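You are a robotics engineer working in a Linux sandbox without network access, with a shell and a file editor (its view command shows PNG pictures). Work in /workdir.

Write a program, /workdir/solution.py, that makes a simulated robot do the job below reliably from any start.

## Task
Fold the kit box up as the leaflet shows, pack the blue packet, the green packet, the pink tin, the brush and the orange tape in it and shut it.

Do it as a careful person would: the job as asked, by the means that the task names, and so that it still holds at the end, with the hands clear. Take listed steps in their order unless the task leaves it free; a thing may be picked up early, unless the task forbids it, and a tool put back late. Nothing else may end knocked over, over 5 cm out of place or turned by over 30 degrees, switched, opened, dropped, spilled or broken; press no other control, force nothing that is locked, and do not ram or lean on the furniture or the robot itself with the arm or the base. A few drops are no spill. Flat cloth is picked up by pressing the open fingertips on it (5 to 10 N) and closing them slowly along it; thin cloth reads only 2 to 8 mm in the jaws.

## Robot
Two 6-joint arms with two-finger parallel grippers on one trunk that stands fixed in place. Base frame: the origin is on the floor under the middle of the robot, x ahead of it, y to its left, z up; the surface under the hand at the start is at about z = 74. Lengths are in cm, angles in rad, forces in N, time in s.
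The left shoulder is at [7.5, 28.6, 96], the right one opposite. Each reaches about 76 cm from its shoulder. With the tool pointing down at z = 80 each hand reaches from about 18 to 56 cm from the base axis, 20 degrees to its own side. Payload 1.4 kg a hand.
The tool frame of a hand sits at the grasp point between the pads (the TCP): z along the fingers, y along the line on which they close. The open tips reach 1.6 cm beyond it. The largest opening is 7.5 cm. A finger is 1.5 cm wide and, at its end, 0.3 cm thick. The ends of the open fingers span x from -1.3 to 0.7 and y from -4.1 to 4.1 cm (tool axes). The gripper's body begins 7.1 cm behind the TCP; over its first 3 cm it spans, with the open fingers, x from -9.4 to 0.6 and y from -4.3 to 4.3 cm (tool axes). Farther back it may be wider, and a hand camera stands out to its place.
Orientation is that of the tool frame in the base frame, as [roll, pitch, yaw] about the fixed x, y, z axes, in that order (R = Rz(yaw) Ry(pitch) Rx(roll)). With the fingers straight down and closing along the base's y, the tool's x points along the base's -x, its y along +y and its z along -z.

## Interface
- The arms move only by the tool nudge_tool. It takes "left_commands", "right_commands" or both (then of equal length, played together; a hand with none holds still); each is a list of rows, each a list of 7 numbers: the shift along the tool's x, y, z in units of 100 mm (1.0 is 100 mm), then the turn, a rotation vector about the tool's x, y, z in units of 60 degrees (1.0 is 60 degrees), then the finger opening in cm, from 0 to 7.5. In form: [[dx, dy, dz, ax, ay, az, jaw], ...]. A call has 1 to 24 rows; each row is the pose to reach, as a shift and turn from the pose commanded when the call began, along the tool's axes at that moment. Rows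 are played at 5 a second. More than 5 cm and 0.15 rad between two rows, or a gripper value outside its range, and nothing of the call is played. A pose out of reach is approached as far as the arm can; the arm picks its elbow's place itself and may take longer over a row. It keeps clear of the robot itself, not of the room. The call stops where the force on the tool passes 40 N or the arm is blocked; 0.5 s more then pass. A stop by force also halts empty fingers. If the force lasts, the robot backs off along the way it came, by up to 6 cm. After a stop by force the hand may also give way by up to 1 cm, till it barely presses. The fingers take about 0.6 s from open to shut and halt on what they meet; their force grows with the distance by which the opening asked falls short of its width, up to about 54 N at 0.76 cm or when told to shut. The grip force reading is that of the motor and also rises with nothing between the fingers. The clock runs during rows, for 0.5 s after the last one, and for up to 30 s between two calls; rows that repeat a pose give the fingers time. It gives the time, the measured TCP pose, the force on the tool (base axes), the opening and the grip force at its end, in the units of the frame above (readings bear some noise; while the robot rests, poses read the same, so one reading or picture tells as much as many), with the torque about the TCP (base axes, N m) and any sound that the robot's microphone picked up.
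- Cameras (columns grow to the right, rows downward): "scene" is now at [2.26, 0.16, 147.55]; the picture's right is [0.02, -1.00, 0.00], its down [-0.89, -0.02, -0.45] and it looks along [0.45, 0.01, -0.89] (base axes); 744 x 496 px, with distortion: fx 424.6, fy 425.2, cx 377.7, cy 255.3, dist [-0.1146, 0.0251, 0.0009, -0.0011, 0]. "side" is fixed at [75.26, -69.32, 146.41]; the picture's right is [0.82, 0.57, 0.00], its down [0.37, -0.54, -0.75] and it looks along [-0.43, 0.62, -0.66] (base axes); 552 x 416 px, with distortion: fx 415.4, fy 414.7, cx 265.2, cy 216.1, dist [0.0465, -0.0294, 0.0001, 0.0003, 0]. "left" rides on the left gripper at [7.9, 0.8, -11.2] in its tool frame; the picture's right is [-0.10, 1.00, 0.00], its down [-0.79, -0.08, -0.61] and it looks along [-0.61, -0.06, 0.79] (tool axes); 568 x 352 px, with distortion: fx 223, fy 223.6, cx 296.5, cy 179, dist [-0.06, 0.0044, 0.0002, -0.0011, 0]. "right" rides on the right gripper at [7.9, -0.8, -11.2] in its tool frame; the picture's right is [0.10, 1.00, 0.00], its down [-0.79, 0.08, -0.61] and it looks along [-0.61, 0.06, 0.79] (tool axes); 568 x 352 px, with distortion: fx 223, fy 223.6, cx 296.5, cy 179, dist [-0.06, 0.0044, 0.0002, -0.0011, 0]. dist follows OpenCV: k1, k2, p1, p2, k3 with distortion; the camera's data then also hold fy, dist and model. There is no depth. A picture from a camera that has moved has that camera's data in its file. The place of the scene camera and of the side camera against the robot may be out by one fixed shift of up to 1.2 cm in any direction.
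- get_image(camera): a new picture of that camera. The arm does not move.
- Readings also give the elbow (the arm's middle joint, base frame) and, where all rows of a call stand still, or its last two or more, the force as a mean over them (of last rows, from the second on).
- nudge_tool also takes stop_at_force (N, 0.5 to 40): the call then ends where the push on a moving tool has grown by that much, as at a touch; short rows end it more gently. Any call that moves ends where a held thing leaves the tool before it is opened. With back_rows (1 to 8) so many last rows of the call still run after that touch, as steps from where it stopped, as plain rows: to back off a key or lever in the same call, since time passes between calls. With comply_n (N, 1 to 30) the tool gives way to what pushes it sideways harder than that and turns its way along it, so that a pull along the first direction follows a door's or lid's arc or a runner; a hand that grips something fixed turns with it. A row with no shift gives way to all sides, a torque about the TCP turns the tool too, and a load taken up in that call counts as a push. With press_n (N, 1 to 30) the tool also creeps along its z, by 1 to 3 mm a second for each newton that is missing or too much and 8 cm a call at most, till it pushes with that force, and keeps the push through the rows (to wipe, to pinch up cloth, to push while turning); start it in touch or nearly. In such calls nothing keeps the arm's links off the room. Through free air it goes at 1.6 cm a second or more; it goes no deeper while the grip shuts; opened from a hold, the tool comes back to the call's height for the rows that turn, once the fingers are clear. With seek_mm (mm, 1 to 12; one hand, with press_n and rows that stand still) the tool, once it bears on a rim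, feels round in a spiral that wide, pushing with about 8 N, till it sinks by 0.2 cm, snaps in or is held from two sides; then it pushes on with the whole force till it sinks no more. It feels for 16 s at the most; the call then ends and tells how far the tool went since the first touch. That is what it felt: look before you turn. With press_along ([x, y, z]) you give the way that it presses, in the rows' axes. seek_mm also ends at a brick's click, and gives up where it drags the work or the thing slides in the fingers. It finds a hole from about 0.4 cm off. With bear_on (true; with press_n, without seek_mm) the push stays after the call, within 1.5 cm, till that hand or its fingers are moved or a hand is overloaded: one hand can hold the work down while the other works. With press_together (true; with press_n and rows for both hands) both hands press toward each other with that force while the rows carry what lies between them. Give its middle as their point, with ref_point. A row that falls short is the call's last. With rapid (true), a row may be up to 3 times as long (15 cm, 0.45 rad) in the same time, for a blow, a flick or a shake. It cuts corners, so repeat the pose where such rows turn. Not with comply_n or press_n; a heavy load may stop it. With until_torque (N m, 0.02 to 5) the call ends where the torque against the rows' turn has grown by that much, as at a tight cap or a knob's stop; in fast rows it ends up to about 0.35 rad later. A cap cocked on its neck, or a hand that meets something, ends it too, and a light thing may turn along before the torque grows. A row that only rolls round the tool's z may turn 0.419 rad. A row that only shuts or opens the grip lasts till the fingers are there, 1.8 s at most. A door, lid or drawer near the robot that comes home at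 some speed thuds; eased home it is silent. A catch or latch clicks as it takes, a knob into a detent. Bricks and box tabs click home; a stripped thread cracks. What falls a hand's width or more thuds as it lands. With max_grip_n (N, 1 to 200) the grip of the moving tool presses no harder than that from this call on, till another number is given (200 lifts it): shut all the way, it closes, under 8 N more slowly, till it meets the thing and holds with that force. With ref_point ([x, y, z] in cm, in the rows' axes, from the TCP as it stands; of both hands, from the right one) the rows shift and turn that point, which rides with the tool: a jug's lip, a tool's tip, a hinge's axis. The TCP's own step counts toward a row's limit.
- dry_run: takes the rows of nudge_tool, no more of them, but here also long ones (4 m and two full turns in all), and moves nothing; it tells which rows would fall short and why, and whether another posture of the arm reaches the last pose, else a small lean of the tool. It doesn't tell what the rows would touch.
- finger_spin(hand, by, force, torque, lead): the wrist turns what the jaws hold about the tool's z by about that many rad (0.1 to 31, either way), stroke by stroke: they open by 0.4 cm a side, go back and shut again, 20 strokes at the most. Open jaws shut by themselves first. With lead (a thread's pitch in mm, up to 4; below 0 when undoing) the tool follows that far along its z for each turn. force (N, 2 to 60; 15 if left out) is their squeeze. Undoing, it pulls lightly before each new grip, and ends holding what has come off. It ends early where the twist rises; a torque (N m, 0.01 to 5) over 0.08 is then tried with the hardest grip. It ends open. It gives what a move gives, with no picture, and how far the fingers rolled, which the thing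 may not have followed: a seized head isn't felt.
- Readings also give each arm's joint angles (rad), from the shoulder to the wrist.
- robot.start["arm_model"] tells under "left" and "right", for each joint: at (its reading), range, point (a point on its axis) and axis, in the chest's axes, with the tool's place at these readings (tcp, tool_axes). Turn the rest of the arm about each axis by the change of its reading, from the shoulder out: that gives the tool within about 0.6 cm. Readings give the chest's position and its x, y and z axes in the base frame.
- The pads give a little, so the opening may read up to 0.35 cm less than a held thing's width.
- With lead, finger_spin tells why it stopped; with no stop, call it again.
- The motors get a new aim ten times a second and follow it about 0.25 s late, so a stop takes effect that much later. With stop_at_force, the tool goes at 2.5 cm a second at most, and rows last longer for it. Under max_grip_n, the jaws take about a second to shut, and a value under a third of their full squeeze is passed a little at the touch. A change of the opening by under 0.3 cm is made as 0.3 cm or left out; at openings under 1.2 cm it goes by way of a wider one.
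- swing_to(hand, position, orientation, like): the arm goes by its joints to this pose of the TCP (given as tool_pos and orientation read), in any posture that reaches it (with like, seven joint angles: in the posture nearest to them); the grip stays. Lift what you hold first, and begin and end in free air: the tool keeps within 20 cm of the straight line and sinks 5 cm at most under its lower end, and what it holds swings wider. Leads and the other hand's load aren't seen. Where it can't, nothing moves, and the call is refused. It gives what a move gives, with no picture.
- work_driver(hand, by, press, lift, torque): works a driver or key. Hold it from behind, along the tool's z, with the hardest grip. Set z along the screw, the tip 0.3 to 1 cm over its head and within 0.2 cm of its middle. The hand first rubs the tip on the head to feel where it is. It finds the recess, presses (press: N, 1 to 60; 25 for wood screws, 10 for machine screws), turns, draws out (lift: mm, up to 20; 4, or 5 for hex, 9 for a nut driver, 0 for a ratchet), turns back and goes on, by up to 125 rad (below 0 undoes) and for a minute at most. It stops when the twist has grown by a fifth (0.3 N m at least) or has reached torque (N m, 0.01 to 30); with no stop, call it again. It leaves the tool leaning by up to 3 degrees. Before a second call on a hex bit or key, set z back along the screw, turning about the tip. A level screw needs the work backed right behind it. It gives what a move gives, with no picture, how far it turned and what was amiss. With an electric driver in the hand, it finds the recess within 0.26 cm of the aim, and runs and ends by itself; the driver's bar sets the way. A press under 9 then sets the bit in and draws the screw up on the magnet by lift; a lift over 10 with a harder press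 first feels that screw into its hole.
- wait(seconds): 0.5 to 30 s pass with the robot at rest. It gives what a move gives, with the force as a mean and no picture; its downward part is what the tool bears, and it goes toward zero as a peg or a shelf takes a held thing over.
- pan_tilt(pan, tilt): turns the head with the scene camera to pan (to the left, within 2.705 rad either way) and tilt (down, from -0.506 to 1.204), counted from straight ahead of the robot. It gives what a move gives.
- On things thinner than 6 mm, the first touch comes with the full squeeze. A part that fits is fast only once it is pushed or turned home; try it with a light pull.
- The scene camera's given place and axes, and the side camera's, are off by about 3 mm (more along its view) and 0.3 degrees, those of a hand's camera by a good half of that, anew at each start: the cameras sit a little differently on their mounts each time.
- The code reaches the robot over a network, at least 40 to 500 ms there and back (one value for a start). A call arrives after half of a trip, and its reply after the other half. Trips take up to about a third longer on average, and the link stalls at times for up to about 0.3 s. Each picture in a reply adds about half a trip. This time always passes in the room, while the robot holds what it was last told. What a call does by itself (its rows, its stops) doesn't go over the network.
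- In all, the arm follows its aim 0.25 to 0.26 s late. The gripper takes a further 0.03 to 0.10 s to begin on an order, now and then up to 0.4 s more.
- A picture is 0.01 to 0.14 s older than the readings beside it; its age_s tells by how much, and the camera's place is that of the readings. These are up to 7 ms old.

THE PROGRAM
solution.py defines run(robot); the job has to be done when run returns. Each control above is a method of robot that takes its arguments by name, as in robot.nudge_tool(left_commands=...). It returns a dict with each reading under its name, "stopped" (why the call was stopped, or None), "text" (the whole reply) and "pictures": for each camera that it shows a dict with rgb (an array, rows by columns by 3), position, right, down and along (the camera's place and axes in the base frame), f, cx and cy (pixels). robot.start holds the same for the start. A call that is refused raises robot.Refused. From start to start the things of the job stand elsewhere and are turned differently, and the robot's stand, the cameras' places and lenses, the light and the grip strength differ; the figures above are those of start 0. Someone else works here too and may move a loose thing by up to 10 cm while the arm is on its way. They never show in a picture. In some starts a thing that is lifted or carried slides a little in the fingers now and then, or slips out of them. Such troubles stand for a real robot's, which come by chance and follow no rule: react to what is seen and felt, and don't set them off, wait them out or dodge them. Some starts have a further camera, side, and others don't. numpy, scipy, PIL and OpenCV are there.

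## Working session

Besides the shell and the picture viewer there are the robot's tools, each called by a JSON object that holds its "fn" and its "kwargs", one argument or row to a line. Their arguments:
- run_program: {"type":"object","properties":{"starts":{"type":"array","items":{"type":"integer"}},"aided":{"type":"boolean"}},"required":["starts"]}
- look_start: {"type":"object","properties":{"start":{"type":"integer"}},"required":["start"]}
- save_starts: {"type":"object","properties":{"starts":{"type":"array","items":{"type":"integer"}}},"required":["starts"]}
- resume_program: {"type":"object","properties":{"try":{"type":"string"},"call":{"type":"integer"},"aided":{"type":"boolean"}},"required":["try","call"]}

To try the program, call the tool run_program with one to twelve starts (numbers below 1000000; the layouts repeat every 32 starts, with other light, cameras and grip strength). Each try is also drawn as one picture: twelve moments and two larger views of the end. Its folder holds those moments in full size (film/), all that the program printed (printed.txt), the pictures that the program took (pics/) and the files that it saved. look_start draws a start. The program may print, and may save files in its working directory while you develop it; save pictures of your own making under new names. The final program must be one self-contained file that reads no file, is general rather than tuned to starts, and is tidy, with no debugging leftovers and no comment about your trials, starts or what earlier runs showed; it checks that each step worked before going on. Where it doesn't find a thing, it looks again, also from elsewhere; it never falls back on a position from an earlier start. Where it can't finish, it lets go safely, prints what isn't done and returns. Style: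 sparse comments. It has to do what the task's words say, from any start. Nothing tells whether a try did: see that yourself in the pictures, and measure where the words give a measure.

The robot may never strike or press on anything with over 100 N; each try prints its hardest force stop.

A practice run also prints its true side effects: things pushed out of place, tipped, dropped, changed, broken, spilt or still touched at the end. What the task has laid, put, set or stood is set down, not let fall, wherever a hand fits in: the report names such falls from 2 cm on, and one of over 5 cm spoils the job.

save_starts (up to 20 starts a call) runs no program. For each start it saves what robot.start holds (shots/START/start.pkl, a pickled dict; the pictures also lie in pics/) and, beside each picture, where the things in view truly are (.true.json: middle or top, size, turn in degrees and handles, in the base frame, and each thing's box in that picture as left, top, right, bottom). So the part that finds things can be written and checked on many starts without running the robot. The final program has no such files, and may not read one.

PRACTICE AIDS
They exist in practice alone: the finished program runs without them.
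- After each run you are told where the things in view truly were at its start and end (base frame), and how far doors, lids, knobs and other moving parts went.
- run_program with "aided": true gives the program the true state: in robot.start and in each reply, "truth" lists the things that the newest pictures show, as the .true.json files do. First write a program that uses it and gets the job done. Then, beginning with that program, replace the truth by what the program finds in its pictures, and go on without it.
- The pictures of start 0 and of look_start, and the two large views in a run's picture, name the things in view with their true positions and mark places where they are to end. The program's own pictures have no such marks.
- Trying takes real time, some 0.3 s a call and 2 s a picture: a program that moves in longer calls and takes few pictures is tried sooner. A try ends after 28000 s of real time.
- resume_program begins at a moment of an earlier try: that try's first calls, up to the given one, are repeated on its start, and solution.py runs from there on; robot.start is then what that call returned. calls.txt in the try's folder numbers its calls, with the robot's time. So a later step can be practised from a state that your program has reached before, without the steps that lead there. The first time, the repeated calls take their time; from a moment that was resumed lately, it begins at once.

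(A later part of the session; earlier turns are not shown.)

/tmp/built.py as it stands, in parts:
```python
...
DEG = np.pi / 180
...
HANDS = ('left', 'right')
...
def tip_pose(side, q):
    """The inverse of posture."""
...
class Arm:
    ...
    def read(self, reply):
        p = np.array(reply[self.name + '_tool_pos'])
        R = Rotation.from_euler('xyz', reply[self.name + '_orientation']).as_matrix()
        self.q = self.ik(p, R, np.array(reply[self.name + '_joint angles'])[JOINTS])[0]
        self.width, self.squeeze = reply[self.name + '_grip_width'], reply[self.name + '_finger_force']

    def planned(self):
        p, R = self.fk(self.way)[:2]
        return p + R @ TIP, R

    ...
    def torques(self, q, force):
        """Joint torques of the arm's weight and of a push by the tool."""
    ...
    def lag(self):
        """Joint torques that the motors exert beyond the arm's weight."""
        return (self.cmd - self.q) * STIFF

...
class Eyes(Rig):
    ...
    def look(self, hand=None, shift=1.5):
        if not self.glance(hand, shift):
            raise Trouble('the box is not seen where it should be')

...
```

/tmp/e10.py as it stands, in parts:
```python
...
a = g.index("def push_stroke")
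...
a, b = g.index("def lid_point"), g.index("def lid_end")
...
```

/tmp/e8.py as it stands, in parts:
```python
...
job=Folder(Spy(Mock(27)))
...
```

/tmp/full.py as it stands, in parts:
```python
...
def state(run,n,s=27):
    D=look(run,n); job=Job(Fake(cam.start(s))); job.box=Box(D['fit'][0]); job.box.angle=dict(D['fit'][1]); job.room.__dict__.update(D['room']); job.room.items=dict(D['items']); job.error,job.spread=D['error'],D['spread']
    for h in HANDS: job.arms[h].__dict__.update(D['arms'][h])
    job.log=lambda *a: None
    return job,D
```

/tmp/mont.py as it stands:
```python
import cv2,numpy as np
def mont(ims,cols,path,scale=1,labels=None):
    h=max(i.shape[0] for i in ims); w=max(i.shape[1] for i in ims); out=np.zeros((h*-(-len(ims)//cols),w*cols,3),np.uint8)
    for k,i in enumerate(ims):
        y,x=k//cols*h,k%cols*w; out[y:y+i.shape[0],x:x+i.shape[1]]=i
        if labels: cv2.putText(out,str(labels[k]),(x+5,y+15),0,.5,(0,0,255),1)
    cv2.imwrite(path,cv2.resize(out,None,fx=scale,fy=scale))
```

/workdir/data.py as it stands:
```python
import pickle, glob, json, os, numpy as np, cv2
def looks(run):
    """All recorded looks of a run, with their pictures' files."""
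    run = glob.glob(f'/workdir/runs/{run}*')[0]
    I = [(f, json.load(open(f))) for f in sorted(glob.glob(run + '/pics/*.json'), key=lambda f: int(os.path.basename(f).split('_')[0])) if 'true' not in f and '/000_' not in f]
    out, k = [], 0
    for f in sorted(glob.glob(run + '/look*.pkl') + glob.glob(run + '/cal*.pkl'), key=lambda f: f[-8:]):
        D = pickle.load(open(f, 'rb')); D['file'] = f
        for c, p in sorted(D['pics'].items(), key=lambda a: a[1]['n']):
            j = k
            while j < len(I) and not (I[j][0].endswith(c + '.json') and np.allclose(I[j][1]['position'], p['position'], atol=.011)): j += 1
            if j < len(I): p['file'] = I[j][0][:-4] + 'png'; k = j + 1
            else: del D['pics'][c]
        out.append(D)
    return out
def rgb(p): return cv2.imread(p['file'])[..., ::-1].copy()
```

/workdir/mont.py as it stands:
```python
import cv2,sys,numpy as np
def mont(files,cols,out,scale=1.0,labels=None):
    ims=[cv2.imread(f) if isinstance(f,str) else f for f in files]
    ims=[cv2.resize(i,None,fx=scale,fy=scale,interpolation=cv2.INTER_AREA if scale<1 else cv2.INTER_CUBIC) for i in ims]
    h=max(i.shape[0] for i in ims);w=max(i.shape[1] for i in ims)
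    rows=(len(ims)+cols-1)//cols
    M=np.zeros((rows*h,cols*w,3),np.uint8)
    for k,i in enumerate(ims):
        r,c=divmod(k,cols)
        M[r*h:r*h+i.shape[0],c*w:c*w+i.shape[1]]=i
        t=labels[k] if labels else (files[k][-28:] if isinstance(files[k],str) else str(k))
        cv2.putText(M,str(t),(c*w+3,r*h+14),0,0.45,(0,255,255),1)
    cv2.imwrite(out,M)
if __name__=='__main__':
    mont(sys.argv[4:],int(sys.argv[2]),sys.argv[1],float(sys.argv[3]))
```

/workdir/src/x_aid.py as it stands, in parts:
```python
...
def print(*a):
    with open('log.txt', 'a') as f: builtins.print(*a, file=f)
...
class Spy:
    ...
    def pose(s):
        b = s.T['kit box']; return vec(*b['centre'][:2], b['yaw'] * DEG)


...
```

```bash
cd /workdir; cat /tmp/mt.py; cat /tmp/full.py; ls runs/122_start61 | tail -30 | tr '\n' ' '
```

```text
import sys,glob,cv2,numpy as np,pickle
sys.path.insert(0,'/tmp'); sys.path.insert(0,'/workdir')
import data
run,out=sys.argv[1:3]; ims=[]
L={int(D['file'][-8:-4]):D for D in data.looks(run)}
for a in sys.argv[3:]:
    cam,n=a.split(':'); n=int(n); k=min(L,key=lambda k:abs(k-n)); P=L[k]['pics']
    c='scene' if cam=='s' else [c for c in P if c!='scene'][0]
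    im=np.ascontiguousarray(data.rgb(P[c])[...,::-1]); im=cv2.resize(im,(744,496)); cv2.putText(im,f'{c} {k}',(5,15),0,.5,(0,0,255),1); ims.append(im)
while len(ims)%2: ims.append(ims[0]*0)
cv2.imwrite(f'/workdir/v/{out}.png',np.vstack([np.hstack(ims[i:i+2]) for i in range(0,len(ims),2)]))
import sys,time,pickle; sys.path.insert(0,'/workdir'); sys.path.insert(0,'/tmp')
_t=open('/tmp/ev.py').read().replace("'a_base b_reach c_arm d_box d_view d_room e_rig f_eyes'","'a_base b_reach c_arm d_box d_view d_room e_rig f_eyes g_strokes h_fold i_pack j_shut'").replace('job=Eyes(','job=Job(')
exec(_t)
def state(run,n,s=27):
    D=look(run,n); job=Job(Fake(cam.start(s))); job.box=Box(D['fit'][0]); job.box.angle=dict(D['fit'][1]); job.room.__dict__.update(D['room']); job.room.items=dict(D['items']); job.error,job.spread=D['error'],D['spread']
    for h in HANDS: job.arms[h].__dict__.update(D['arms'][h])
    job.log=lambda *a: None
    return job,D
look0655.pkl look0662.pkl look0667.pkl look0670.pkl look0677.pkl look0680.pkl look0686.pkl look0691.pkl look0695.pkl look0703.pkl look0704.pkl look0707.pkl look0718.pkl look0719.pkl look0722.pkl look0724.pkl look0727.pkl look0729.pkl look0732.pkl look0734.pkl look0737.pkl look0739.pkl look0742.pkl look0744.pkl look0747.pkl look0749.pkl look0752.pkl pics printed.txt solution.py 
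```

```bash
cd /workdir; python3 /tmp/mt.py 122_start61 a s:695 h:695 h:707 h:722; python3 /tmp/mt.py 122_start48 b s:832 h:826 h:836 h:847; python3 - <<'E'
exec(open('/tmp/full.py').read())
for run,ns,name in (('122_start61',(691,695,703,707,718,722,727),'pink tin'),('122_start48',(823,826,832,836,843,847),'brush')):
    import glob
    L=sorted(int(f[-8:-4]) for f in glob.glob(f'runs/{run}/look*.pkl'))
    for n in ns:
        k=min(L,key=lambda k:abs(k-n)); D=look(run,k); t=D['T'][name]
        print(run,k,np.round(t['centre'],1),t.get('yaw'),D['items'].get(name), {h:np.round(tip_pose(1 if h=='left' else -1,D['arms'][h]['q'])[0],1) for h in HANDS})
E
```

```text
122_start61 691 [ 66.1 -37.   74.8] -148.0 [ 65.95 -36.08  -2.22] {'left': array([23.8, 42.5, 96.8]), 'right': array([47.3, -3.4, 81.8])}
122_start61 695 [ 66.1 -37.   74.8] -148.0 [ 65.78 -36.1    6.04] {'left': array([23.8, 42.5, 96.8]), 'right': array([ 63.7, -37.8,  80. ])}
122_start61 703 [ 66.1 -37.   74.8] -148.0 [ 65.95 -36.13  -1.63] {'left': array([23.8, 42.5, 96.8]), 'right': array([ 22.4, -41.8,  97.9])}
122_start61 707 [ 66.1 -37.   74.8] -148.0 [ 65.88 -36.01  -2.24] {'left': array([23.8, 42.5, 96.8]), 'right': array([ 63.9, -37.7,  80.8])}
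122_start61 718 [ 66.1 -37.   74.8] -148.0 [ 65.96 -36.13  -0.33] {'left': array([23.8, 42.5, 96.8]), 'right': array([ 22.6, -42. ,  98.1])}
122_start61 722 [ 66.1 -37.   74.8] -148.0 None {'left': array([23.8, 42.5, 96.8]), 'right': array([ 64.2, -36.4,  80.7])}
122_start61 727 [ 66.1 -37.   74.8] -148.0 None {'left': array([23.8, 42.5, 96.8]), 'right': array([ 64.8, -36.4,  81.3])}
122_start48 823 [68.9 33.5 74.9] 79.0 [69.86 32.5  -4.83] {'left': array([20.5, 41.5, 97. ]), 'right': array([ 49.3, -10.6,  82.8])}
122_start48 827 [68.9 33.5 74.9] 79.0 None {'left': array([66.2, 32.6, 79.4]), 'right': array([ 22.7, -41. ,  96.5])}
122_start48 832 [68.9 33.5 74.9] 79.0 [69.86 32.61 -1.77] {'left': array([21. , 41.8, 97.3]), 'right': array([ 22.6, -41. ,  96.4])}
122_start48 837 [68.9 33.5 74.9] 79.0 None {'left': array([66.2, 33. , 79.9]), 'right': array([ 22.6, -41. ,  96.4])}
122_start48 843 [68.9 33.5 74.9] 79.0 [69.88 32.62 -1.74] {'left': array([21. , 41.8, 97.1]), 'right': array([ 22.4, -41. ,  96.4])}
122_start48 848 [68.9 33.5 74.9] 79.0 None {'left': array([66.2, 33.1, 79.8]), 'right': array([ 22.4, -41. ,  96.4])}
```

View /workdir/v/a.png

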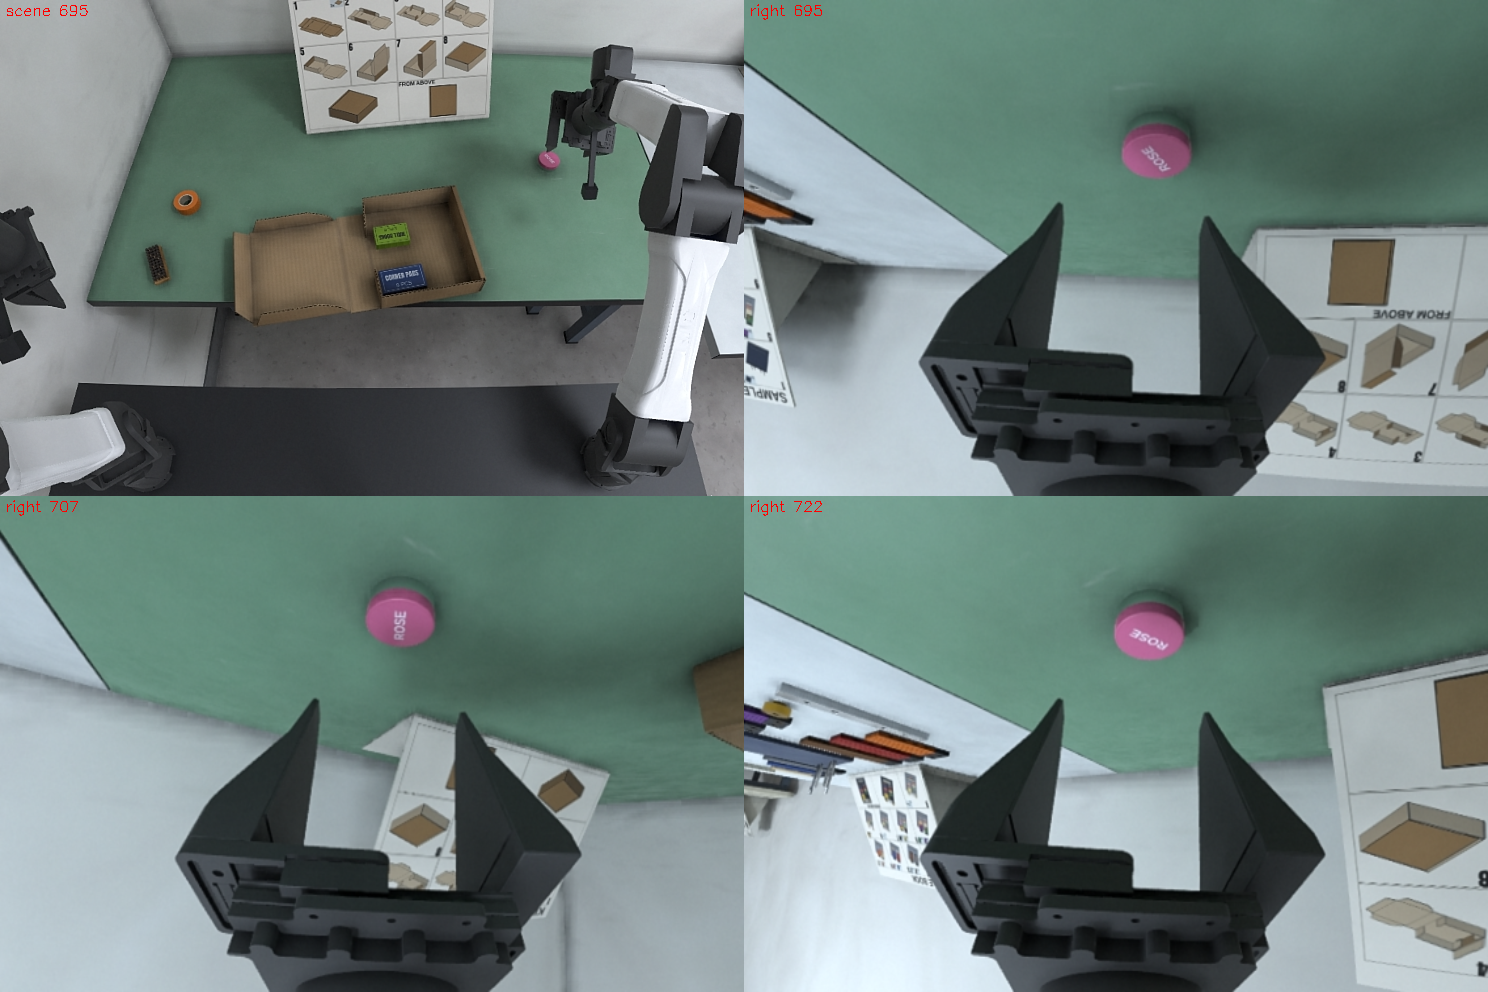

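View /workdir/v/b.png

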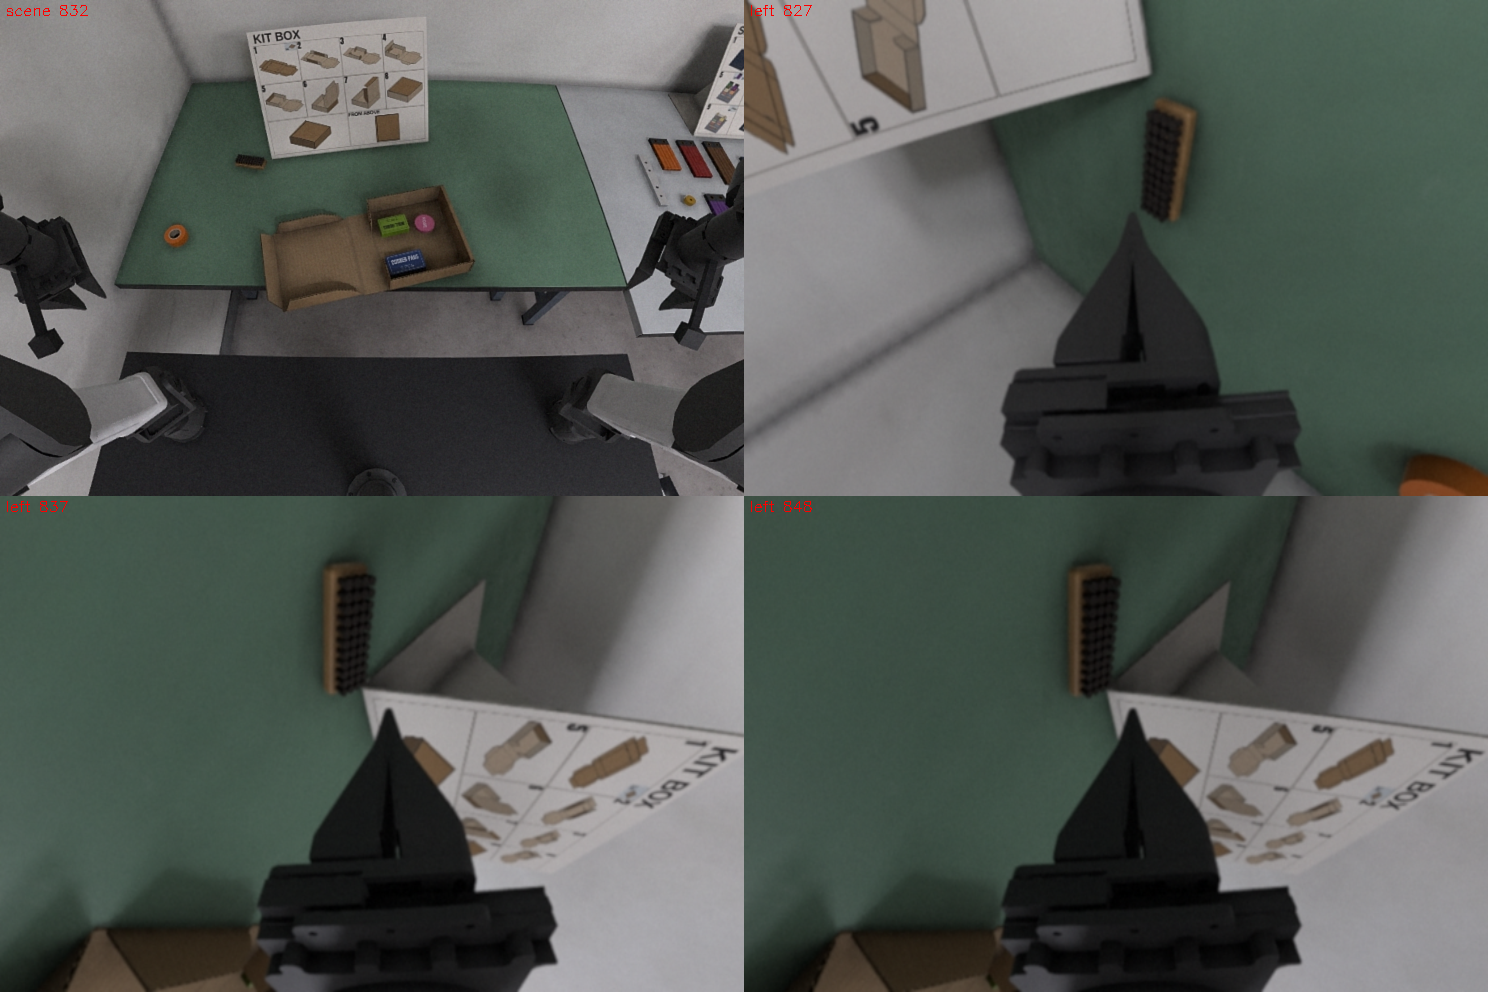

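```bash
cd /workdir; cat src/c_arm.py src/f_eyes.py; sed -n 1,75p src/b_reach.py
```

```text
# ---------------------------------------------------------------- arms

JOINTS = [0, 1, 3, 4, 5, 6]
STIFF = vec(80, 80, 80, 10, 10, 10)                      # N m / rad
DRAG, LOAD_DRAG = vec(.42, .42, .36, .11, .115, .115), 0.15
FLEX = vec(.04, .04, .03, .42, .35, .35) * DEG           # rad / N m, beyond the encoders
PLAY = vec(.16, .07, .02, .03, .08, .06) * DEG
BLOCKED = .165                                           # rad; a big joint that lags more counts as blocked


class Arm:
    """Kinematics of one arm and a model of its soft joints."""

    def __init__(self, name, start):
        m, chest = start['arm_model'][name], np.array(start['chest position'])
        self.name, self.side = name, 1 if name == 'left' else -1
        self.q0 = np.array(m['at'])[JOINTS]
        self.lo, self.hi = np.array(m['range'])[JOINTS].T
        self.points = np.array(m['point'])[JOINTS] + chest
        self.axes = np.array([unit(m['axis'][j]) for j in JOINTS])
        self.gens = [(skew(a), skew(a) @ skew(a)) for a in self.axes]
        self.p0 = np.array(m['tcp']) + chest
        self.R0 = Rotation.from_matrix(np.array(m['tool_axes']).T).as_matrix()
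        self.offset = np.zeros(6)
        self.read(start)
        self.cmd = self.q.copy()
        self.aim = self.fk(self.q)[:2]
        self.jaw = self.width
        self.rub = np.zeros(6)
        self.force = np.zeros(6)
        self.goal = None
        self.way = self.q.copy()
        self.lost = False

    def fk(self, q):
        R, t = np.eye(3), np.zeros(3)
        P, A = np.empty((6, 3)), np.empty((6, 3))
        d = q - self.q0
        s, c = np.sin(d), 1 - np.cos(d)
        for i, (K, KK) in enumerate(self.gens):
            P[i], A[i] = R @ self.points[i] + t, R @ self.axes[i]
            R = R + R @ (s[i] * K + c[i] * KK)
            t = P[i] - R @ self.points[i]
        return R @ self.p0 + t, R @ self.R0, P, A

    def ik(self, p, R, q, steps=40):
        """Joint angles for a TCP pose, and what is left of the error in cm."""
        q = np.array(q, float)
        for _ in range(steps):
            pc, Rc, P, A = self.fk(q)
            e = np.concatenate([p - pc, 20 * logr(R @ Rc.T)])
            if e @ e < 1e-5:
                break
            J = np.vstack([cross(A, pc - P).T, 20 * A.T])
            d = np.linalg.solve(J.T @ J + np.eye(6) * min(4., .05 + e @ e), J.T @ e)
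            new = np.clip(q + d * min(1., .5 / max(abs(d).max(), 1e-9)), self.lo, self.hi)
            if abs(new - q).max() < 1e-5:
                break
            q = new
        return q, float(np.sqrt(e @ e))

    def read(self, reply):
        p = np.array(reply[self.name + '_tool_pos'])
        R = Rotation.from_euler('xyz', reply[self.name + '_orientation']).as_matrix()
        self.q = self.ik(p, R, np.array(reply[self.name + '_joint angles'])[JOINTS])[0]
        self.width, self.squeeze = reply[self.name + '_grip_width'], reply[self.name + '_finger_force']

    def planned(self):
        p, R = self.fk(self.way)[:2]
        return p + R @ TIP, R

    def balls(self):
        poses = self.planned(), (self.aim[0] + self.aim[1] @ TIP, self.aim[1])
        return np.array([covering(tip, R, self.jaw, posture(self.side, tip, R)[2]) for tip, R in poses])

    def lose_track(self, cmd):
        self.cmd, self.aim, self.goal = cmd, self.fk(cmd)[:2], None
        self.force = np.zeros(6)
        self.way, self.lost = self.true_q(), True

    def torques(self, q, force):
        """Joint torques of the arm's weight and of a push by the tool."""
        p, R, P, A = self.fk(q)
        mass = vec(0, 1.2, 1., .45, .35, .6) * 9.8
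        at = np.array([P[0], (P[1] + P[2]) / 2, (P[2] + P[3]) / 2, P[4], P[5], p + R @ vec(-4, 0, -8)])
        moment = np.cumsum((mass[:, None] * at)[::-1], 0)[::-1] - np.cumsum(mass[::-1])[::-1, None] * P
        weight = (cross(moment, -EZ) * A).sum(1) / 100
        return weight, (cross(A, p + R @ TIP - P) @ force[:3] + A @ force[3:]) / 100

    def hidden(self, q, force, rub):
        """True joint angles minus read ones."""
        weight, push = self.torques(q, force)
        return self.offset + FLEX * (weight - push) - PLAY * rub

    def true_q(self):
        return self.q + self.hidden(self.q, self.force, self.rub)

    def pose(self):
        p, R = self.fk(self.true_q())[:2]
        return p + R @ TIP, R

    def lag(self):
        """Joint torques that the motors exert beyond the arm's weight."""
        return (self.cmd - self.q) * STIFF

    def felt(self):
        """The push of the tool, as the joints' deflection shows it."""
        p, R, P, A = self.fk(self.q)
        weight, push = self.torques(self.q, self.force)
        drag = DRAG + LOAD_DRAG * abs(push - weight)
        J = cross(A, p + R @ TIP - P) / 100 / drag[:, None]
        return np.linalg.lstsq(J, self.lag() / drag - self.rub, rcond=None)[0]

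    def commands(self, track):
        """Motor aims for a list of (true joint angles, push): deflection and friction are added in."""
        out, last, rub = [], self.q if self.goal is None else self.goal, self.rub
        for theta, force in track:
            weight, push = self.torques(theta, force)
            for again in range(2):
                push = push / max(1., ((abs(push) + DRAG + LOAD_DRAG * abs(push - weight)) / STIFF)[:3].max() / BLOCKED)
            q = theta - self.offset - FLEX * (weight - push)
            rub = np.clip(rub + (q - last) / (0.12 * DEG), -1, 1)
            last = q
            drag = DRAG + LOAD_DRAG * abs(push - weight)
            out.append(np.clip(q + PLAY * rub + (push + rub * drag) / STIFF, self.lo + .004, self.hi - .004))
        self.rub, self.goal, self.force, self.way = rub, last, np.array(track[-1][1], float), track[-1][0]
        return out


# ---------------------------------------------------------------- watching the box

MOUNT = np.r_[[.13] * 3, [.17 * DEG] * 3]
UNKNOWN = np.r_[[DEG] * 6, [.6] * 3, [.3 * DEG] * 3, [2 * DEG] * 6, MOUNT, [2 * DEG] * 6, MOUNT]
UNSTEADY = np.r_[vec(.1, .1, .1, .3, .3, .3) * DEG, MOUNT / 6]
GROUPS = [['side+'], ['side-'], ['front', 'top', 'inner'], ['back', 'lid'], ['wing+'], ['wing-'], ['flap']] + [[n] for n in NAMES if 'ear' in n]
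FIXED = .1                                               # the doubt, in degrees, about a crease that cannot move


def least(name):
    return -50 if 'ear' in name else -10 if name in ('back', 'lid') else -2


class Eyes(Rig):
    """Keeps the box's pose and angles, and the errors of the cameras and joints, fitted to the pictures."""

    def __init__(self, robot):
        super().__init__(robot)
        self.tally = {camera: np.zeros((160, 160)) for camera in CAMERAS}
        self.error, self.spread = np.zeros(36), np.diag(UNKNOWN ** 2)
        self.doubt, self.pressed = dict.fromkeys(PANELS, FIXED), set()

    def view(self, camera, reply=None):
        reply = reply or self.robot.get_image(camera=camera)
        picture, self.clicked = reply['pictures'][camera], self.clicked or 'click' in reply.get('text', '')
        return View(camera, picture, self.arms, self.tally[camera], self.error.reshape(3, 12)[CAMERAS.index(camera)])

    def expect(self, name, angle, doubt=15.):
        self.box.angle[name], self.doubt[name] = angle, doubt

    def probes(self, view):
        """Points that should look like card (1) or not (-1), on the panels whose angles are sure."""
        sure = ~KIN[[self.doubt[name] > (3 if name in ('back', 'lid') else 8) for name in NAMES]].any(0)
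        outline = Outline(view, self.box.pose, self.box.angles(), np.flatnonzero(sure[OWNER])[::2])
        point, normal, free = outline.point[0], outline.normal[0], outline.free[0]
        points = [point[~free][::2]] + [point[free] + k * normal[free] for k in (-.3, -1.2, .3, 1.2)]
        return np.vstack(points), np.repeat((.6, 1, 1, -1, -1), [len(p) for p in points])

    def locate(self, views, shift):
        """Search for the box's pose within about so many cm; gives how well the best one fits."""
        probes = [(view, self.box.local(points), signs) for view in views for points, signs in [self.probes(view)]]
        spread, old = shift * vec(1, 1, .04), self.box.pose

        def score(poses):
            return sum(view.likeness(placed(points, poses), 0) @ signs for view, points, signs in probes) - dot(*[(poses - old) / spread] * 2)

        crowd = old + spread * self.random.normal(size=(int(150 * shift), 3))
        self.box.pose, best = search(score, np.vstack([old, crowd]), spread * .8 / shift ** .5, self.random)
        return best

    def align(self, view):
        """A first guess of the errors of a hand that is not calibrated yet."""
        (points, signs), own = self.probes(view), np.repeat(CAMERAS, 12) == view.camera
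        root = np.linalg.cholesky(self.spread[own][:, own])

        def score(draws):
            twist = draws @ (view.twists @ root).T
            return view.likeness((points - view.C - twist[:, None, :3]) @ rotv(twist[:, 3:]) + view.C, 0) @ signs - dot(draws, draws) / 2

        return own * np.tile(root @ search(score, self.random.normal(size=(600, 12)), .5, self.random, 8)[0], 3)

    def scan(self, views, group, expected):
        """Try other angles for a group of creases; gives how far that changed them."""
        index, doubt = [NAMES.index(name) for name in group], np.array([self.doubt[name] for name in group])
        old, chosen = self.box.angles(), np.flatnonzero(KIN[index[0]][OWNER])[::2]
        low, high = least(group[0]), 112

        def score(values):
            angles = np.repeat(old, len(values), 0)
            angles[:, index] = values
            far = dot(*[(values - expected[index]) / np.maximum(doubt, 4)] * 2)
            return (sum(Outline(view, self.box.pose, angles, chosen).support(2 if view.arm else 1) for view in views)
                    - 4 * np.log(1 + far / 2) - 99 * ((values < low) | (values > high)).any(1))

        if len(group) == 1:
            crowd, rounds = np.arange(low, high, 3.)[:, None], 1
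        else:
            draws = self.random.normal(size=(300 if doubt.max() > 5 else 60, len(group)))
            draws[::2] *= 2.5
            crowd, rounds = np.clip(expected[index] + np.maximum(doubt, 3) * draws, low, high), 3
        best = search(score, np.vstack([old[0, index], crowd]), 3., self.random, rounds)[0]
        self.box.angle.update(zip(group, best))
        return abs(best - old[0, index]).max()

    def refine(self, views, angles, guess):
        """Fit everything to the edges; also gives the share of the box's contour that is seen where it should be."""
        n, noise = len(NAMES), np.zeros(12 * len(views))
        x, mean = np.r_[self.box.pose, guess, self.box.angles()[0], noise], np.r_[self.box.pose, self.error, angles, noise]
        doubt = np.maximum(list(self.doubt.values()), np.minimum(abs(self.box.angles()[0] - angles), 10))
        known = np.diag(np.r_[.7, .7, .03, UNKNOWN, doubt, np.tile(UNSTEADY, len(views))] ** -2.)
        known[3:39, 3:39] = np.linalg.inv(self.spread)
        for reach in (5, 4, 3, 2):
            angles, rows = x[None, 39:39 + n], []
            R, t = (a[0] for a in stacked_frames(x[:3], angles))
            axes, creases = turned(R, [p.axis for p in PANELS.values()]), turned(R, [p.crease for p in PANELS.values()]) + t
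            for k, view in enumerate(views):
                lasting, passing = 3 + 12 * CAMERAS.index(view.camera) + np.arange(12), 39 + n + 12 * k + np.arange(12)
                view.place(x[lasting] + x[passing])
                outline = Outline(view, x[:3], angles)
                (offset, clarity), point, normal = outline.offsets(reach + 2 * bool(view.arm)), outline.point[0], outline.normal[0]
                J, contour = np.zeros((len(point), len(x))), outline.free[0] & ~HINGED
                J[:, :3] = np.c_[normal[:, :2], cross(point - vec(*x[:2], 0), normal)[:, 2]]
                J[:, lasting] = J[:, passing] = -np.c_[normal, cross(point - view.C, normal)] @ view.twists
                J[:, 40:39 + n] = (dot(cross(axes, point[:, None] - creases), normal[:, None]) * KIN.T[OWNER])[:, 1:] * DEG
                sigma = np.hypot(outline.scale[0], np.where(contour, .06, .13))
                rows.append((J / sigma[:, None], offset / sigma, clarity, contour))
            J, offset, clarity, contour = (np.concatenate(a) for a in zip(*rows))
            step = np.zeros(len(x))
            for width in np.maximum(reach / vec(1.5, 2.5, 3.5), 1.2):
                weight = .4 * np.clip(clarity, 0, 1.5) * (clarity > .15) / (1 + ((offset - J @ step) / width) ** 2) ** 2
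                total = known + J.T @ (J * weight[:, None])
                step = np.linalg.solve(total, J.T @ (weight * offset) - known @ (x - mean))
            x = x + step
        seen = contour & (abs(clarity) > .3)
        return x, np.linalg.inv(total), ((clarity > .3) & (abs(offset - J @ step) < 2))[seen].sum() / (seen.sum() + 5)

    def fit(self, views, shift, learn=False):
        """Update the box, and if wanted the errors, from pictures; gives whether they agree with the result."""
        pose, angles, guess = self.box.pose, self.box.angles()[0], self.error
        self.locate(views[:1] if learn else views, shift)
        for view in views[1:] if learn else ():
            guess = guess + self.align(view)
        free = [name for name in NAMES if self.doubt[name] > FIXED]
        for again in range(3):
            groups = [[name for name in group if name in free] for group in GROUPS]
            change = max([self.scan(views, group, angles) for group in groups if group], default=0)
            if again and change < 7:
                break
            x, spread, self.share = self.refine(views, angles, guess)
            self.box.pose = x[:3]
            self.box.angle.update({name: x[39 + NAMES.index(name)] for name in free})
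        if self.share < .6:
            self.box.pose, self.box.angle = pose, dict(zip(NAMES, angles))
            return False
        for name in free:
            i = 39 + NAMES.index(name)
            self.expect(name, np.clip(x[i], least(name), 115), spread[i, i] ** .5 + FIXED)
        if learn:
            self.error, self.spread = x[3:39], spread[3:39, 3:39]
            for arm, error in zip(self.arms.values(), self.error.reshape(3, 12)[1:, :6]):
                arm.way, arm.offset = arm.way + error - arm.offset, error
        return True

    def glance(self, hand=None, shift=1.5, learn=False):
        """Look with the head and a hand; gives whether the box was made out."""
        self.doubt = {name: np.hypot(doubt, 1.5 * (doubt > FIXED)) for name, doubt in self.doubt.items()}
        self.views = [self.view(camera) for camera in ('scene', hand) if camera]
        if not (self.fit(self.views, shift, learn) or self.fit(self.views, 7, learn)):
            return False
        self.room.items.update(self.room.spot(self.views[0], self.box, self.random))
        return True

    def look(self, hand=None, shift=1.5):
        if not self.glance(hand, shift):
            raise Trouble('the box is not seen where it should be')

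    def viewpoint(self, arm, target, tilt=.3, roll=0.):
        """Take a hand to about the target, its camera looking outward from there."""
        shoulder = vec(6, 30 * arm.side, target[2])
        out, (back, up, share) = unit(target - shoulder), grid((0, 3, 6, 10, 15), (0, 3, 7), (1, .5))
        R = rotv(cross(out, EZ) * tilt) @ spin(EZ, roll * share * arm.side) @ frame(-EZ, -out)
        stroke = Stroke([key(target - along(back, out) + along(up, EZ), R, 3.)], (back + up) / 4 - share)
        self.begin(self.choose(stroke, self.obstacles(), hands=[arm.name]))

    def stand_back(self):
        for arm in sorted(self.arms.values(), key=lambda arm: -arm.planned()[0][2]):
            self.park(arm)

    def review(self):
        """Look from wherever it takes to make out the box again."""
        self.stand_back()
        if self.glance(shift=6):
            return
        self.doubt = {name: 20. if doubt > FIXED else doubt for name, doubt in self.doubt.items()}
        for arm in self.arms.values():
            self.viewpoint(arm, vec(self.box.pose[0] - 6, self.box.pose[1] + 10 * arm.side, TABLE + 18))
            if self.glance(arm.name, 4):
                return

    def find_blank(self):
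        self.room.survey(self.view('scene', self.robot.start), self.random)
        self.stand_back()
        for pan, tilt in ((0, 1.07), (0, .9), (.3, 1.07), (-.3, 1.07)):
            self.robot.pan_tilt(pan=pan, tilt=tilt)
            view, guesses = self.view('scene'), []
            for x, y, yaw in zip(*grid([43], (-12, 12), (0, np.pi))):
                self.box = Box((x, y, yaw))
                guesses.append((self.locate([view], 9), tuple(self.box.pose)))
            self.box = Box(max(guesses)[1])
            if self.room.survey(view, self.random) and self.glance(learn=True):
                return
        raise Trouble('the blank and the leaflet are not found')

    def calibrate(self):
        """Both hands look at the flat blank from several sides, which shows the errors of their joints."""
        for arm in self.arms.values():
            good = 0
            for x, y, z, tilt, roll in ((-4, 16, 16, .2, 0), (-6, 13, 12, .3, 1.1), (6, 14, 14, .6, -.9), (-8, 18, 10, 0, -.5),
                                        (-10, -3, 12, .3, .6), (-2, 3, 11, .5, -.4), (-8, 8, 18, .1, .3), (0, 10, 15, .3, -.2)):
                if good < 6:
                    self.viewpoint(arm, self.box.world(8 * EY) + vec(x, y * arm.side, z), tilt, roll)
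                    good += self.glance(arm.name, learn=True)
            if good < 3:
                raise Trouble(f'the {arm.name} camera does not make out the blank')

# ---------------------------------------------------------------- reach and clearance

LOW, HIGH = vec(-2.58, -1.54, .3, -1.54, .03, -2.06), vec(3.02, 2.06, 3.05, 1.54, 3.11, 2.06)
# x, y, z, radius, share of the jaw's opening in y
BALLS = np.array([[-4.4, 0, -12, 3.2, 0], [7.9, 0, -11.2, 2.2, 0], [3, 0, -12, 1, 0], [-4.4, 0, -16.7, 3.6, 0]] +
                 [[x, y * s, z, r, k * s] for s in (1, -1) for x, y, z, r, k in
                  ((-1.2, 2.6, -8.6, 2.5, 0), (-7.6, 2.6, -8.6, 2.5, 0), (-1.3, .8, -2.8, 1.9, .5),
                   (-1.2, 1.3, -5.8, 2, .5), (-5.2, 1.3, -5.8, 2, .5))])
RADII = np.r_[BALLS[:, 3], 4.2, 4.5, 4, 4.5, 6.5, 7]
HULL = np.array([[7.9, 0, -11.2, 2.8, 0], [-4.4, 0, -16.7, 4, 0]] +
                [[x, y * s, z, r, k * s] for s in (1, -1) for x, y, z, r, k in
                 ((-9.4, 4.3, -7.1, 1, 0), (.6, 4.3, -7.1, 0, 0), (-8, 2.8, -5.8, .5, .5), (.7, 2.8, -5.8, 0, .5))])


def pitched(out, angle):
    return along(np.sin(angle), out) + along(np.cos(angle), EZ)


def on_hand(table, tip, R, jaw):
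    local = table[:, :3] - TIP + along(np.asarray(jaw)[..., None] * table[:, 4], EY)
    return tip[..., None, :] + local @ np.swapaxes(R, -1, -2)


def posture(side, tip, R):
    """Nominal joint angles, spare reach (cm) and points on the forearm for arrays of fingertip poses."""
    z, x = R[..., 2], R[..., 0]
    w = tip - 4.41 * x - 18.25 * z
    turn = np.arctan2(w[..., 1] - 30 * side, w[..., 0] - 6)
    out = along(np.cos(turn), EX) + along(np.sin(turn), EY)
    n = cross(EZ, out)
    pitch = np.arctan2(dot(z, out), z[..., 2]) % (2 * np.pi)
    link = pitched(out, pitch)
    wrist, shoulder = w - 7.39 * link, vec(6, 30 * side, 96) + 2 * out
    a, b = dot(wrist - shoulder, out), wrist[..., 2] - 96
    d = np.hypot(a, b)
    bend = np.arccos(np.clip((d * d - 26.4 ** 2 - 25.22 ** 2) / (2 * 26.4 * 25.22), -1, 1))
    lift = np.arctan2(a, b) - np.arctan2(25.22 * np.sin(bend), 26.4 + 25.22 * np.cos(bend))
    inward = cross(n, link)
    q = np.stack([-side * turn, lift, bend + .242, pitch - lift - bend - .242,
                  np.pi / 2 + side * np.arcsin(np.clip(dot(z, n), -1, 1)),
                  -side * np.arctan2(dot(cross(inward, x), z), dot(inward, x))], -1)
    spare = np.minimum(51.3 - d, 20 * np.minimum(q - LOW, HIGH - q).min(-1))
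    elbow = shoulder + 26.4 * pitched(out, lift)
    return q, spare, np.stack([w - 5 * inward] + [wrist + (elbow - wrist) * t for t in (0, .25, .5, .75, 1)], -2)


def tip_pose(side, q):
    """The inverse of posture."""
    turn, lift, bend, pitch, yaw, roll = np.moveaxis(q, -1, 0)
    out = along(np.cos(turn), EX) + along(-side * np.sin(turn), EY)
    n, link = cross(EZ, out), pitched(out, lift + bend + pitch)
    z = along(np.sin(yaw), link) - along(side * np.cos(yaw), n)
    x = turned(spin(z, -side * roll), cross(n, link))
    w = vec(6, 30 * side, 96) + 2 * out + 26.4 * pitched(out, lift) + 25.22 * pitched(out, lift + bend - .242) + 7.39 * link
    return w + 4.41 * x + 18.25 * z, frame(z, x)


def covering(tip, R, jaw, forearm):
    return np.concatenate([on_hand(BALLS, tip, R, jaw), forearm], -2)


def plate_gap(balls):
    return (np.hypot(np.maximum(balls[..., 0] - 16, 0), np.maximum(balls[..., 2] - 90, 0)) - RADII).min(-1) - 1


def arm_gap(balls, others):
    """Gap between arrays of covered arms and one list of covered arms."""
    others, radii = others.reshape(-1, 3), np.resize(RADII, others.size // 3)
    square = dot(balls, balls)[..., None] + dot(others, others) - 2 * balls @ others.T
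    return ((np.sqrt(np.maximum(square, 0)) - radii).min(-1) - RADII).min(-1)


def floor_gap(tip, R, jaw):
    return (on_hand(HULL, tip, R, jaw)[..., 2] - HULL[:, 3]).min(-1) - TABLE
```

```bash
cd /workdir; python3 - <<'E'
exec(open('/tmp/full.py').read())
np.set_printoptions(precision=2,suppress=True,linewidth=200)
import glob
for run,ns,name,h in (('122_start61',(695,707,722,727),'pink tin','right'),('122_start48',(827,837,848),'brush','left'),('122_start48',(770,777),'green packet','right')):
    L=sorted(int(f[-8:-4]) for f in glob.glob(f'runs/{run}/look*.pkl'))
    for n in ns:
        k=min(L,key=lambda k:abs(k-n)); job,D=state(run,k,int(run.split('start')[1])%32); a=job.arms[h]
        print(run,k,'plan',a.planned()[0],'pose',a.pose()[0],'lag',a.lag(),'rub',a.rub,'wt',a.torques(a.q,a.force)[0],'off',a.offset/DEG, 'q', a.q)
E
grep -n 'calls\|^69[5-9]\|^70[0-2]' runs/122_start61/calls.txt | head -12 | cut -c1-250; cat /tmp/ev.py | head -40
```

```text
122_start61 695 plan [ 64.62 -35.91  82.5 ] pose [ 64.51 -36.29  81.74] lag [ 0.04  1.44  0.39 -0.12  0.08  0.08] rub [-1.  1.  1. -1.  1.  1.] wt [ 0.   12.23  5.54  0.94 -0.   -0.  ] off [ 1.68 -4.64  5.49 -6.26  0.67 -0.91] q [-0.14  1.04  0.97  0.62  1.58  0.04]
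122_start61 707 plan [ 64.78 -36.76  82.5 ] pose [ 65.07 -36.62  82.45] lag [ 0.29  2.08 -1.3  -0.11 -0.09 -0.11] rub [ 1.  1. -1. -1. -1. -1.] wt [ 0.   12.59  5.49  0.8   0.2  -0.  ] off [ 1.68 -4.64  5.49 -6.26  0.67 -0.91] q [-0.21  1.16  0.71  0.86  1.2  -0.56]
122_start61 722 plan [ 64.83 -35.45  82.5 ] pose [ 65.13 -35.12  82.36] lag [-0.09  1.35 -0.03 -0.25  0.11  0.08] rub [ 1.  1. -1. -1.  1.  1.] wt [ 0.   12.47  5.53  0.86 -0.14  0.  ] off [ 1.68 -4.64  5.49 -6.26  0.67 -0.91] q [-0.06  1.11  0.8   0.77  1.84  0.45]
122_start61 727 plan [ 64.87 -35.34  82.5 ] pose [ 65.78 -35.07  83.09] lag [ 0.1   1.12  2.14 -0.26  0.16  0.07] rub [ 1.  1. -1. -1.  1.  1.] wt [ 0.   12.59  5.55  0.86 -0.16  0.  ] off [ 1.68 -4.64  5.49 -6.26  0.67 -0.91] q [-0.05  1.14  0.72  0.82  1.88  0.53]
122_start48 827 plan [67.33 32.5  81.8 ] pose [67.07 32.16 81.29] lag [ 0.18  1.75 -1.95 -0.23 -0.06  0.19] rub [ 1.  1. -1. -1. -1.  1.] wt [ 0.   11.22  5.17  1.18  0.04 -0.01] off [-0.39 -1.57  1.26 -5.35 -3.55 -0.98] q [-0.13  0.89  1.47  0.08  1.52  1.48]
122_start48 837 plan [67.28 32.96 81.95] pose [67.35 32.59 81.71] lag [-0.03  1.59 -1.35 -0.19 -0.12 -0.13] rub [ 1.  1. -1. -1. -1. -1.] wt [ 0.   11.05  5.18  1.2   0.09  0.01] off [-0.39 -1.57  1.26 -5.35 -3.55 -0.98] q [-0.05  0.86  1.51  0.06  1.35 -1.5 ]
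122_start48 848 plan [67.34 32.87 81.95] pose [67.41 32.66 81.6 ] lag [ 0.16  1.4  -1.39 -0.16 -0.12 -0.09] rub [ 1.  1. -1. -1. -1. -1.] wt [ 0.   11.07  5.18  1.2   0.09  0.01] off [-0.39 -1.57  1.26 -5.35 -3.55 -0.98] q [-0.05  0.86  1.51  0.06  1.35 -1.5 ]
122_start48 768 plan [49.9  -3.51 82.8 ] pose [49.61 -3.12 82.82] lag [-0.07 -2.96  0.35 -0.02 -0.05  0.05] rub [ 1.   -1.   -1.    1.   -0.97 -0.3 ] wt [ 0.   11.72  4.91  0.21  0.25 -0.  ] off [-0.45  0.52 -1.81 -0.05  0.65 -1.  ] q [ 0.5   1.07  0.73  1.31  1.13 -1.45]
122_start48 777 plan [ 68.32 -33.47  81.8 ] pose [ 68.04 -33.35  80.51] lag [ 0.31  0.36  1.15 -0.28 -0.1  -0.14] rub [ 1.  1.  1. -1. -1. -1.] wt [ 0.   11.26  5.22  1.26 -0.02  0.02] off [-0.45  0.52 -1.81 -0.05  0.65 -1.  ] q [ 0.03  0.89  1.49  0.    1.57 -1.54]
695:695 1473.1 s get_image
696:696 1476.3 s nudge_tool
697:697 1477.5 s nudge_tool
698:698 1478.8 s nudge_tool
699:699 1481.2 s nudge_tool
700:700 1482.2 s swing_to
701:701 1483.2 s swing_to
702:702 1487.6 s nudge_tool
import sys,time,pickle; sys.path.insert(0,'/workdir')
src=''.join(open('/workdir/src/'+f+'.py').read() for f in 'a_base b_reach c_arm d_box d_view d_room e_rig f_eyes'.split())
open('/tmp/built.py','w').write(src); sys.path.insert(0,'/tmp')
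from built import *
import data, cam
from mont import mont
np.set_printoptions(precision=2,suppress=True,linewidth=220)
class Fake:
    def __init__(s,start): s.start=start
def load(job,D,cams=None):
    for h in HANDS: job.arms[h].__dict__.update(D['arms'][h]); job.arms[h].offset=job.error.reshape(3,12)[CAMERAS.index(h)][:6].copy()
    return [View(c,{**p,'rgb':data.rgb(p)},job.arms,job.tally[c],job.error.reshape(3,12)[CAMERAS.index(c)]) for c,p in D['pics'].items() if c!='side' and (cams is None or c in cams)]
def draw(job,view,rgb,scale=1.5,mask=True):
    im=rgb[...,::-1].copy()
    if mask: im[view.maps[...,3]<.5]=im[view.maps[...,3]<.5]*.6+np.array([60,0,0])
    im=cv2.resize(im,None,fx=scale,fy=scale,interpolation=cv2.INTER_CUBIC)
    o=Outline(view,job.box.pose,job.box.angles()); off,cl=o.offsets(2)
    for p,w,c,f in zip(view.pixels(o.point[0]),o.weight[0],cl,o.free[0]):
        if w>0 and abs(p).max()<2000: cv2.circle(im,(int((p[0]+.5)*scale),int((p[1]+.5)*scale)),1,((0,255,0) if f else (255,255,0)) if c>.3 else (0,0,255) if c<-.3 else (160,160,160),-1)
    return im
TRUE = {'front': 'front wall', 'top': 'wall top', 'inner': 'inner wall', 'back': 'back wall', 'lid': 'lid', 'flap': 'lid flap'}
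for _t, _w in (('+', 'right'), ('-', 'left')):
    TRUE.update({'side' + _t: _w + ' side', 'front ear' + _t: _w + ' front ear', 'back ear' + _t: _w + ' back ear', 'wing' + _t: _w + ' lid wing'})
_L={}
def look(run,n):
    if run not in _L: _L[run]={int(D['file'][-8:-4]):D for D in data.looks(run)}
    return _L[run][n] if n else _L[run]
def setup(D,s=27):
    job=Eyes(Fake(cam.start(s))); job.box=Box(D['prior'][0]); job.box.angle=dict(D['prior'][1]); job.doubt={n:np.hypot(d,1.5*(d>FIXED)) for n,d in D['doubt'].items()}
    job.error,job.spread=D['error'],D['spread']; job.room.__dict__.update(D['room'])
    for h in HANDS: job.arms[h].__dict__.update(D['arms'][h])
    views=[View(c,{**p,'rgb':data.rgb(p)},job.arms,job.tally[c],job.error.reshape(3,12)[CAMERAS.index(c)]) for c,p in D['pics'].items() if c!='side']
    return job,views
def true(D):
    T=D['T']; b=T['kit box']; return vec(*b['centre'][:2],b['yaw']*DEG),{n:T['kit box '+w]['now'] for n,w in TRUE.items() if 'kit box '+w in T}
def show(job,views,D,scale=1.5):
    ims=[]
    for v in views:
        im=draw(job,v,data.rgb(D['pics'][v.camera]),scale*(1.6 if v.camera=='scene' else 1))
        if v.camera=='scene':
```

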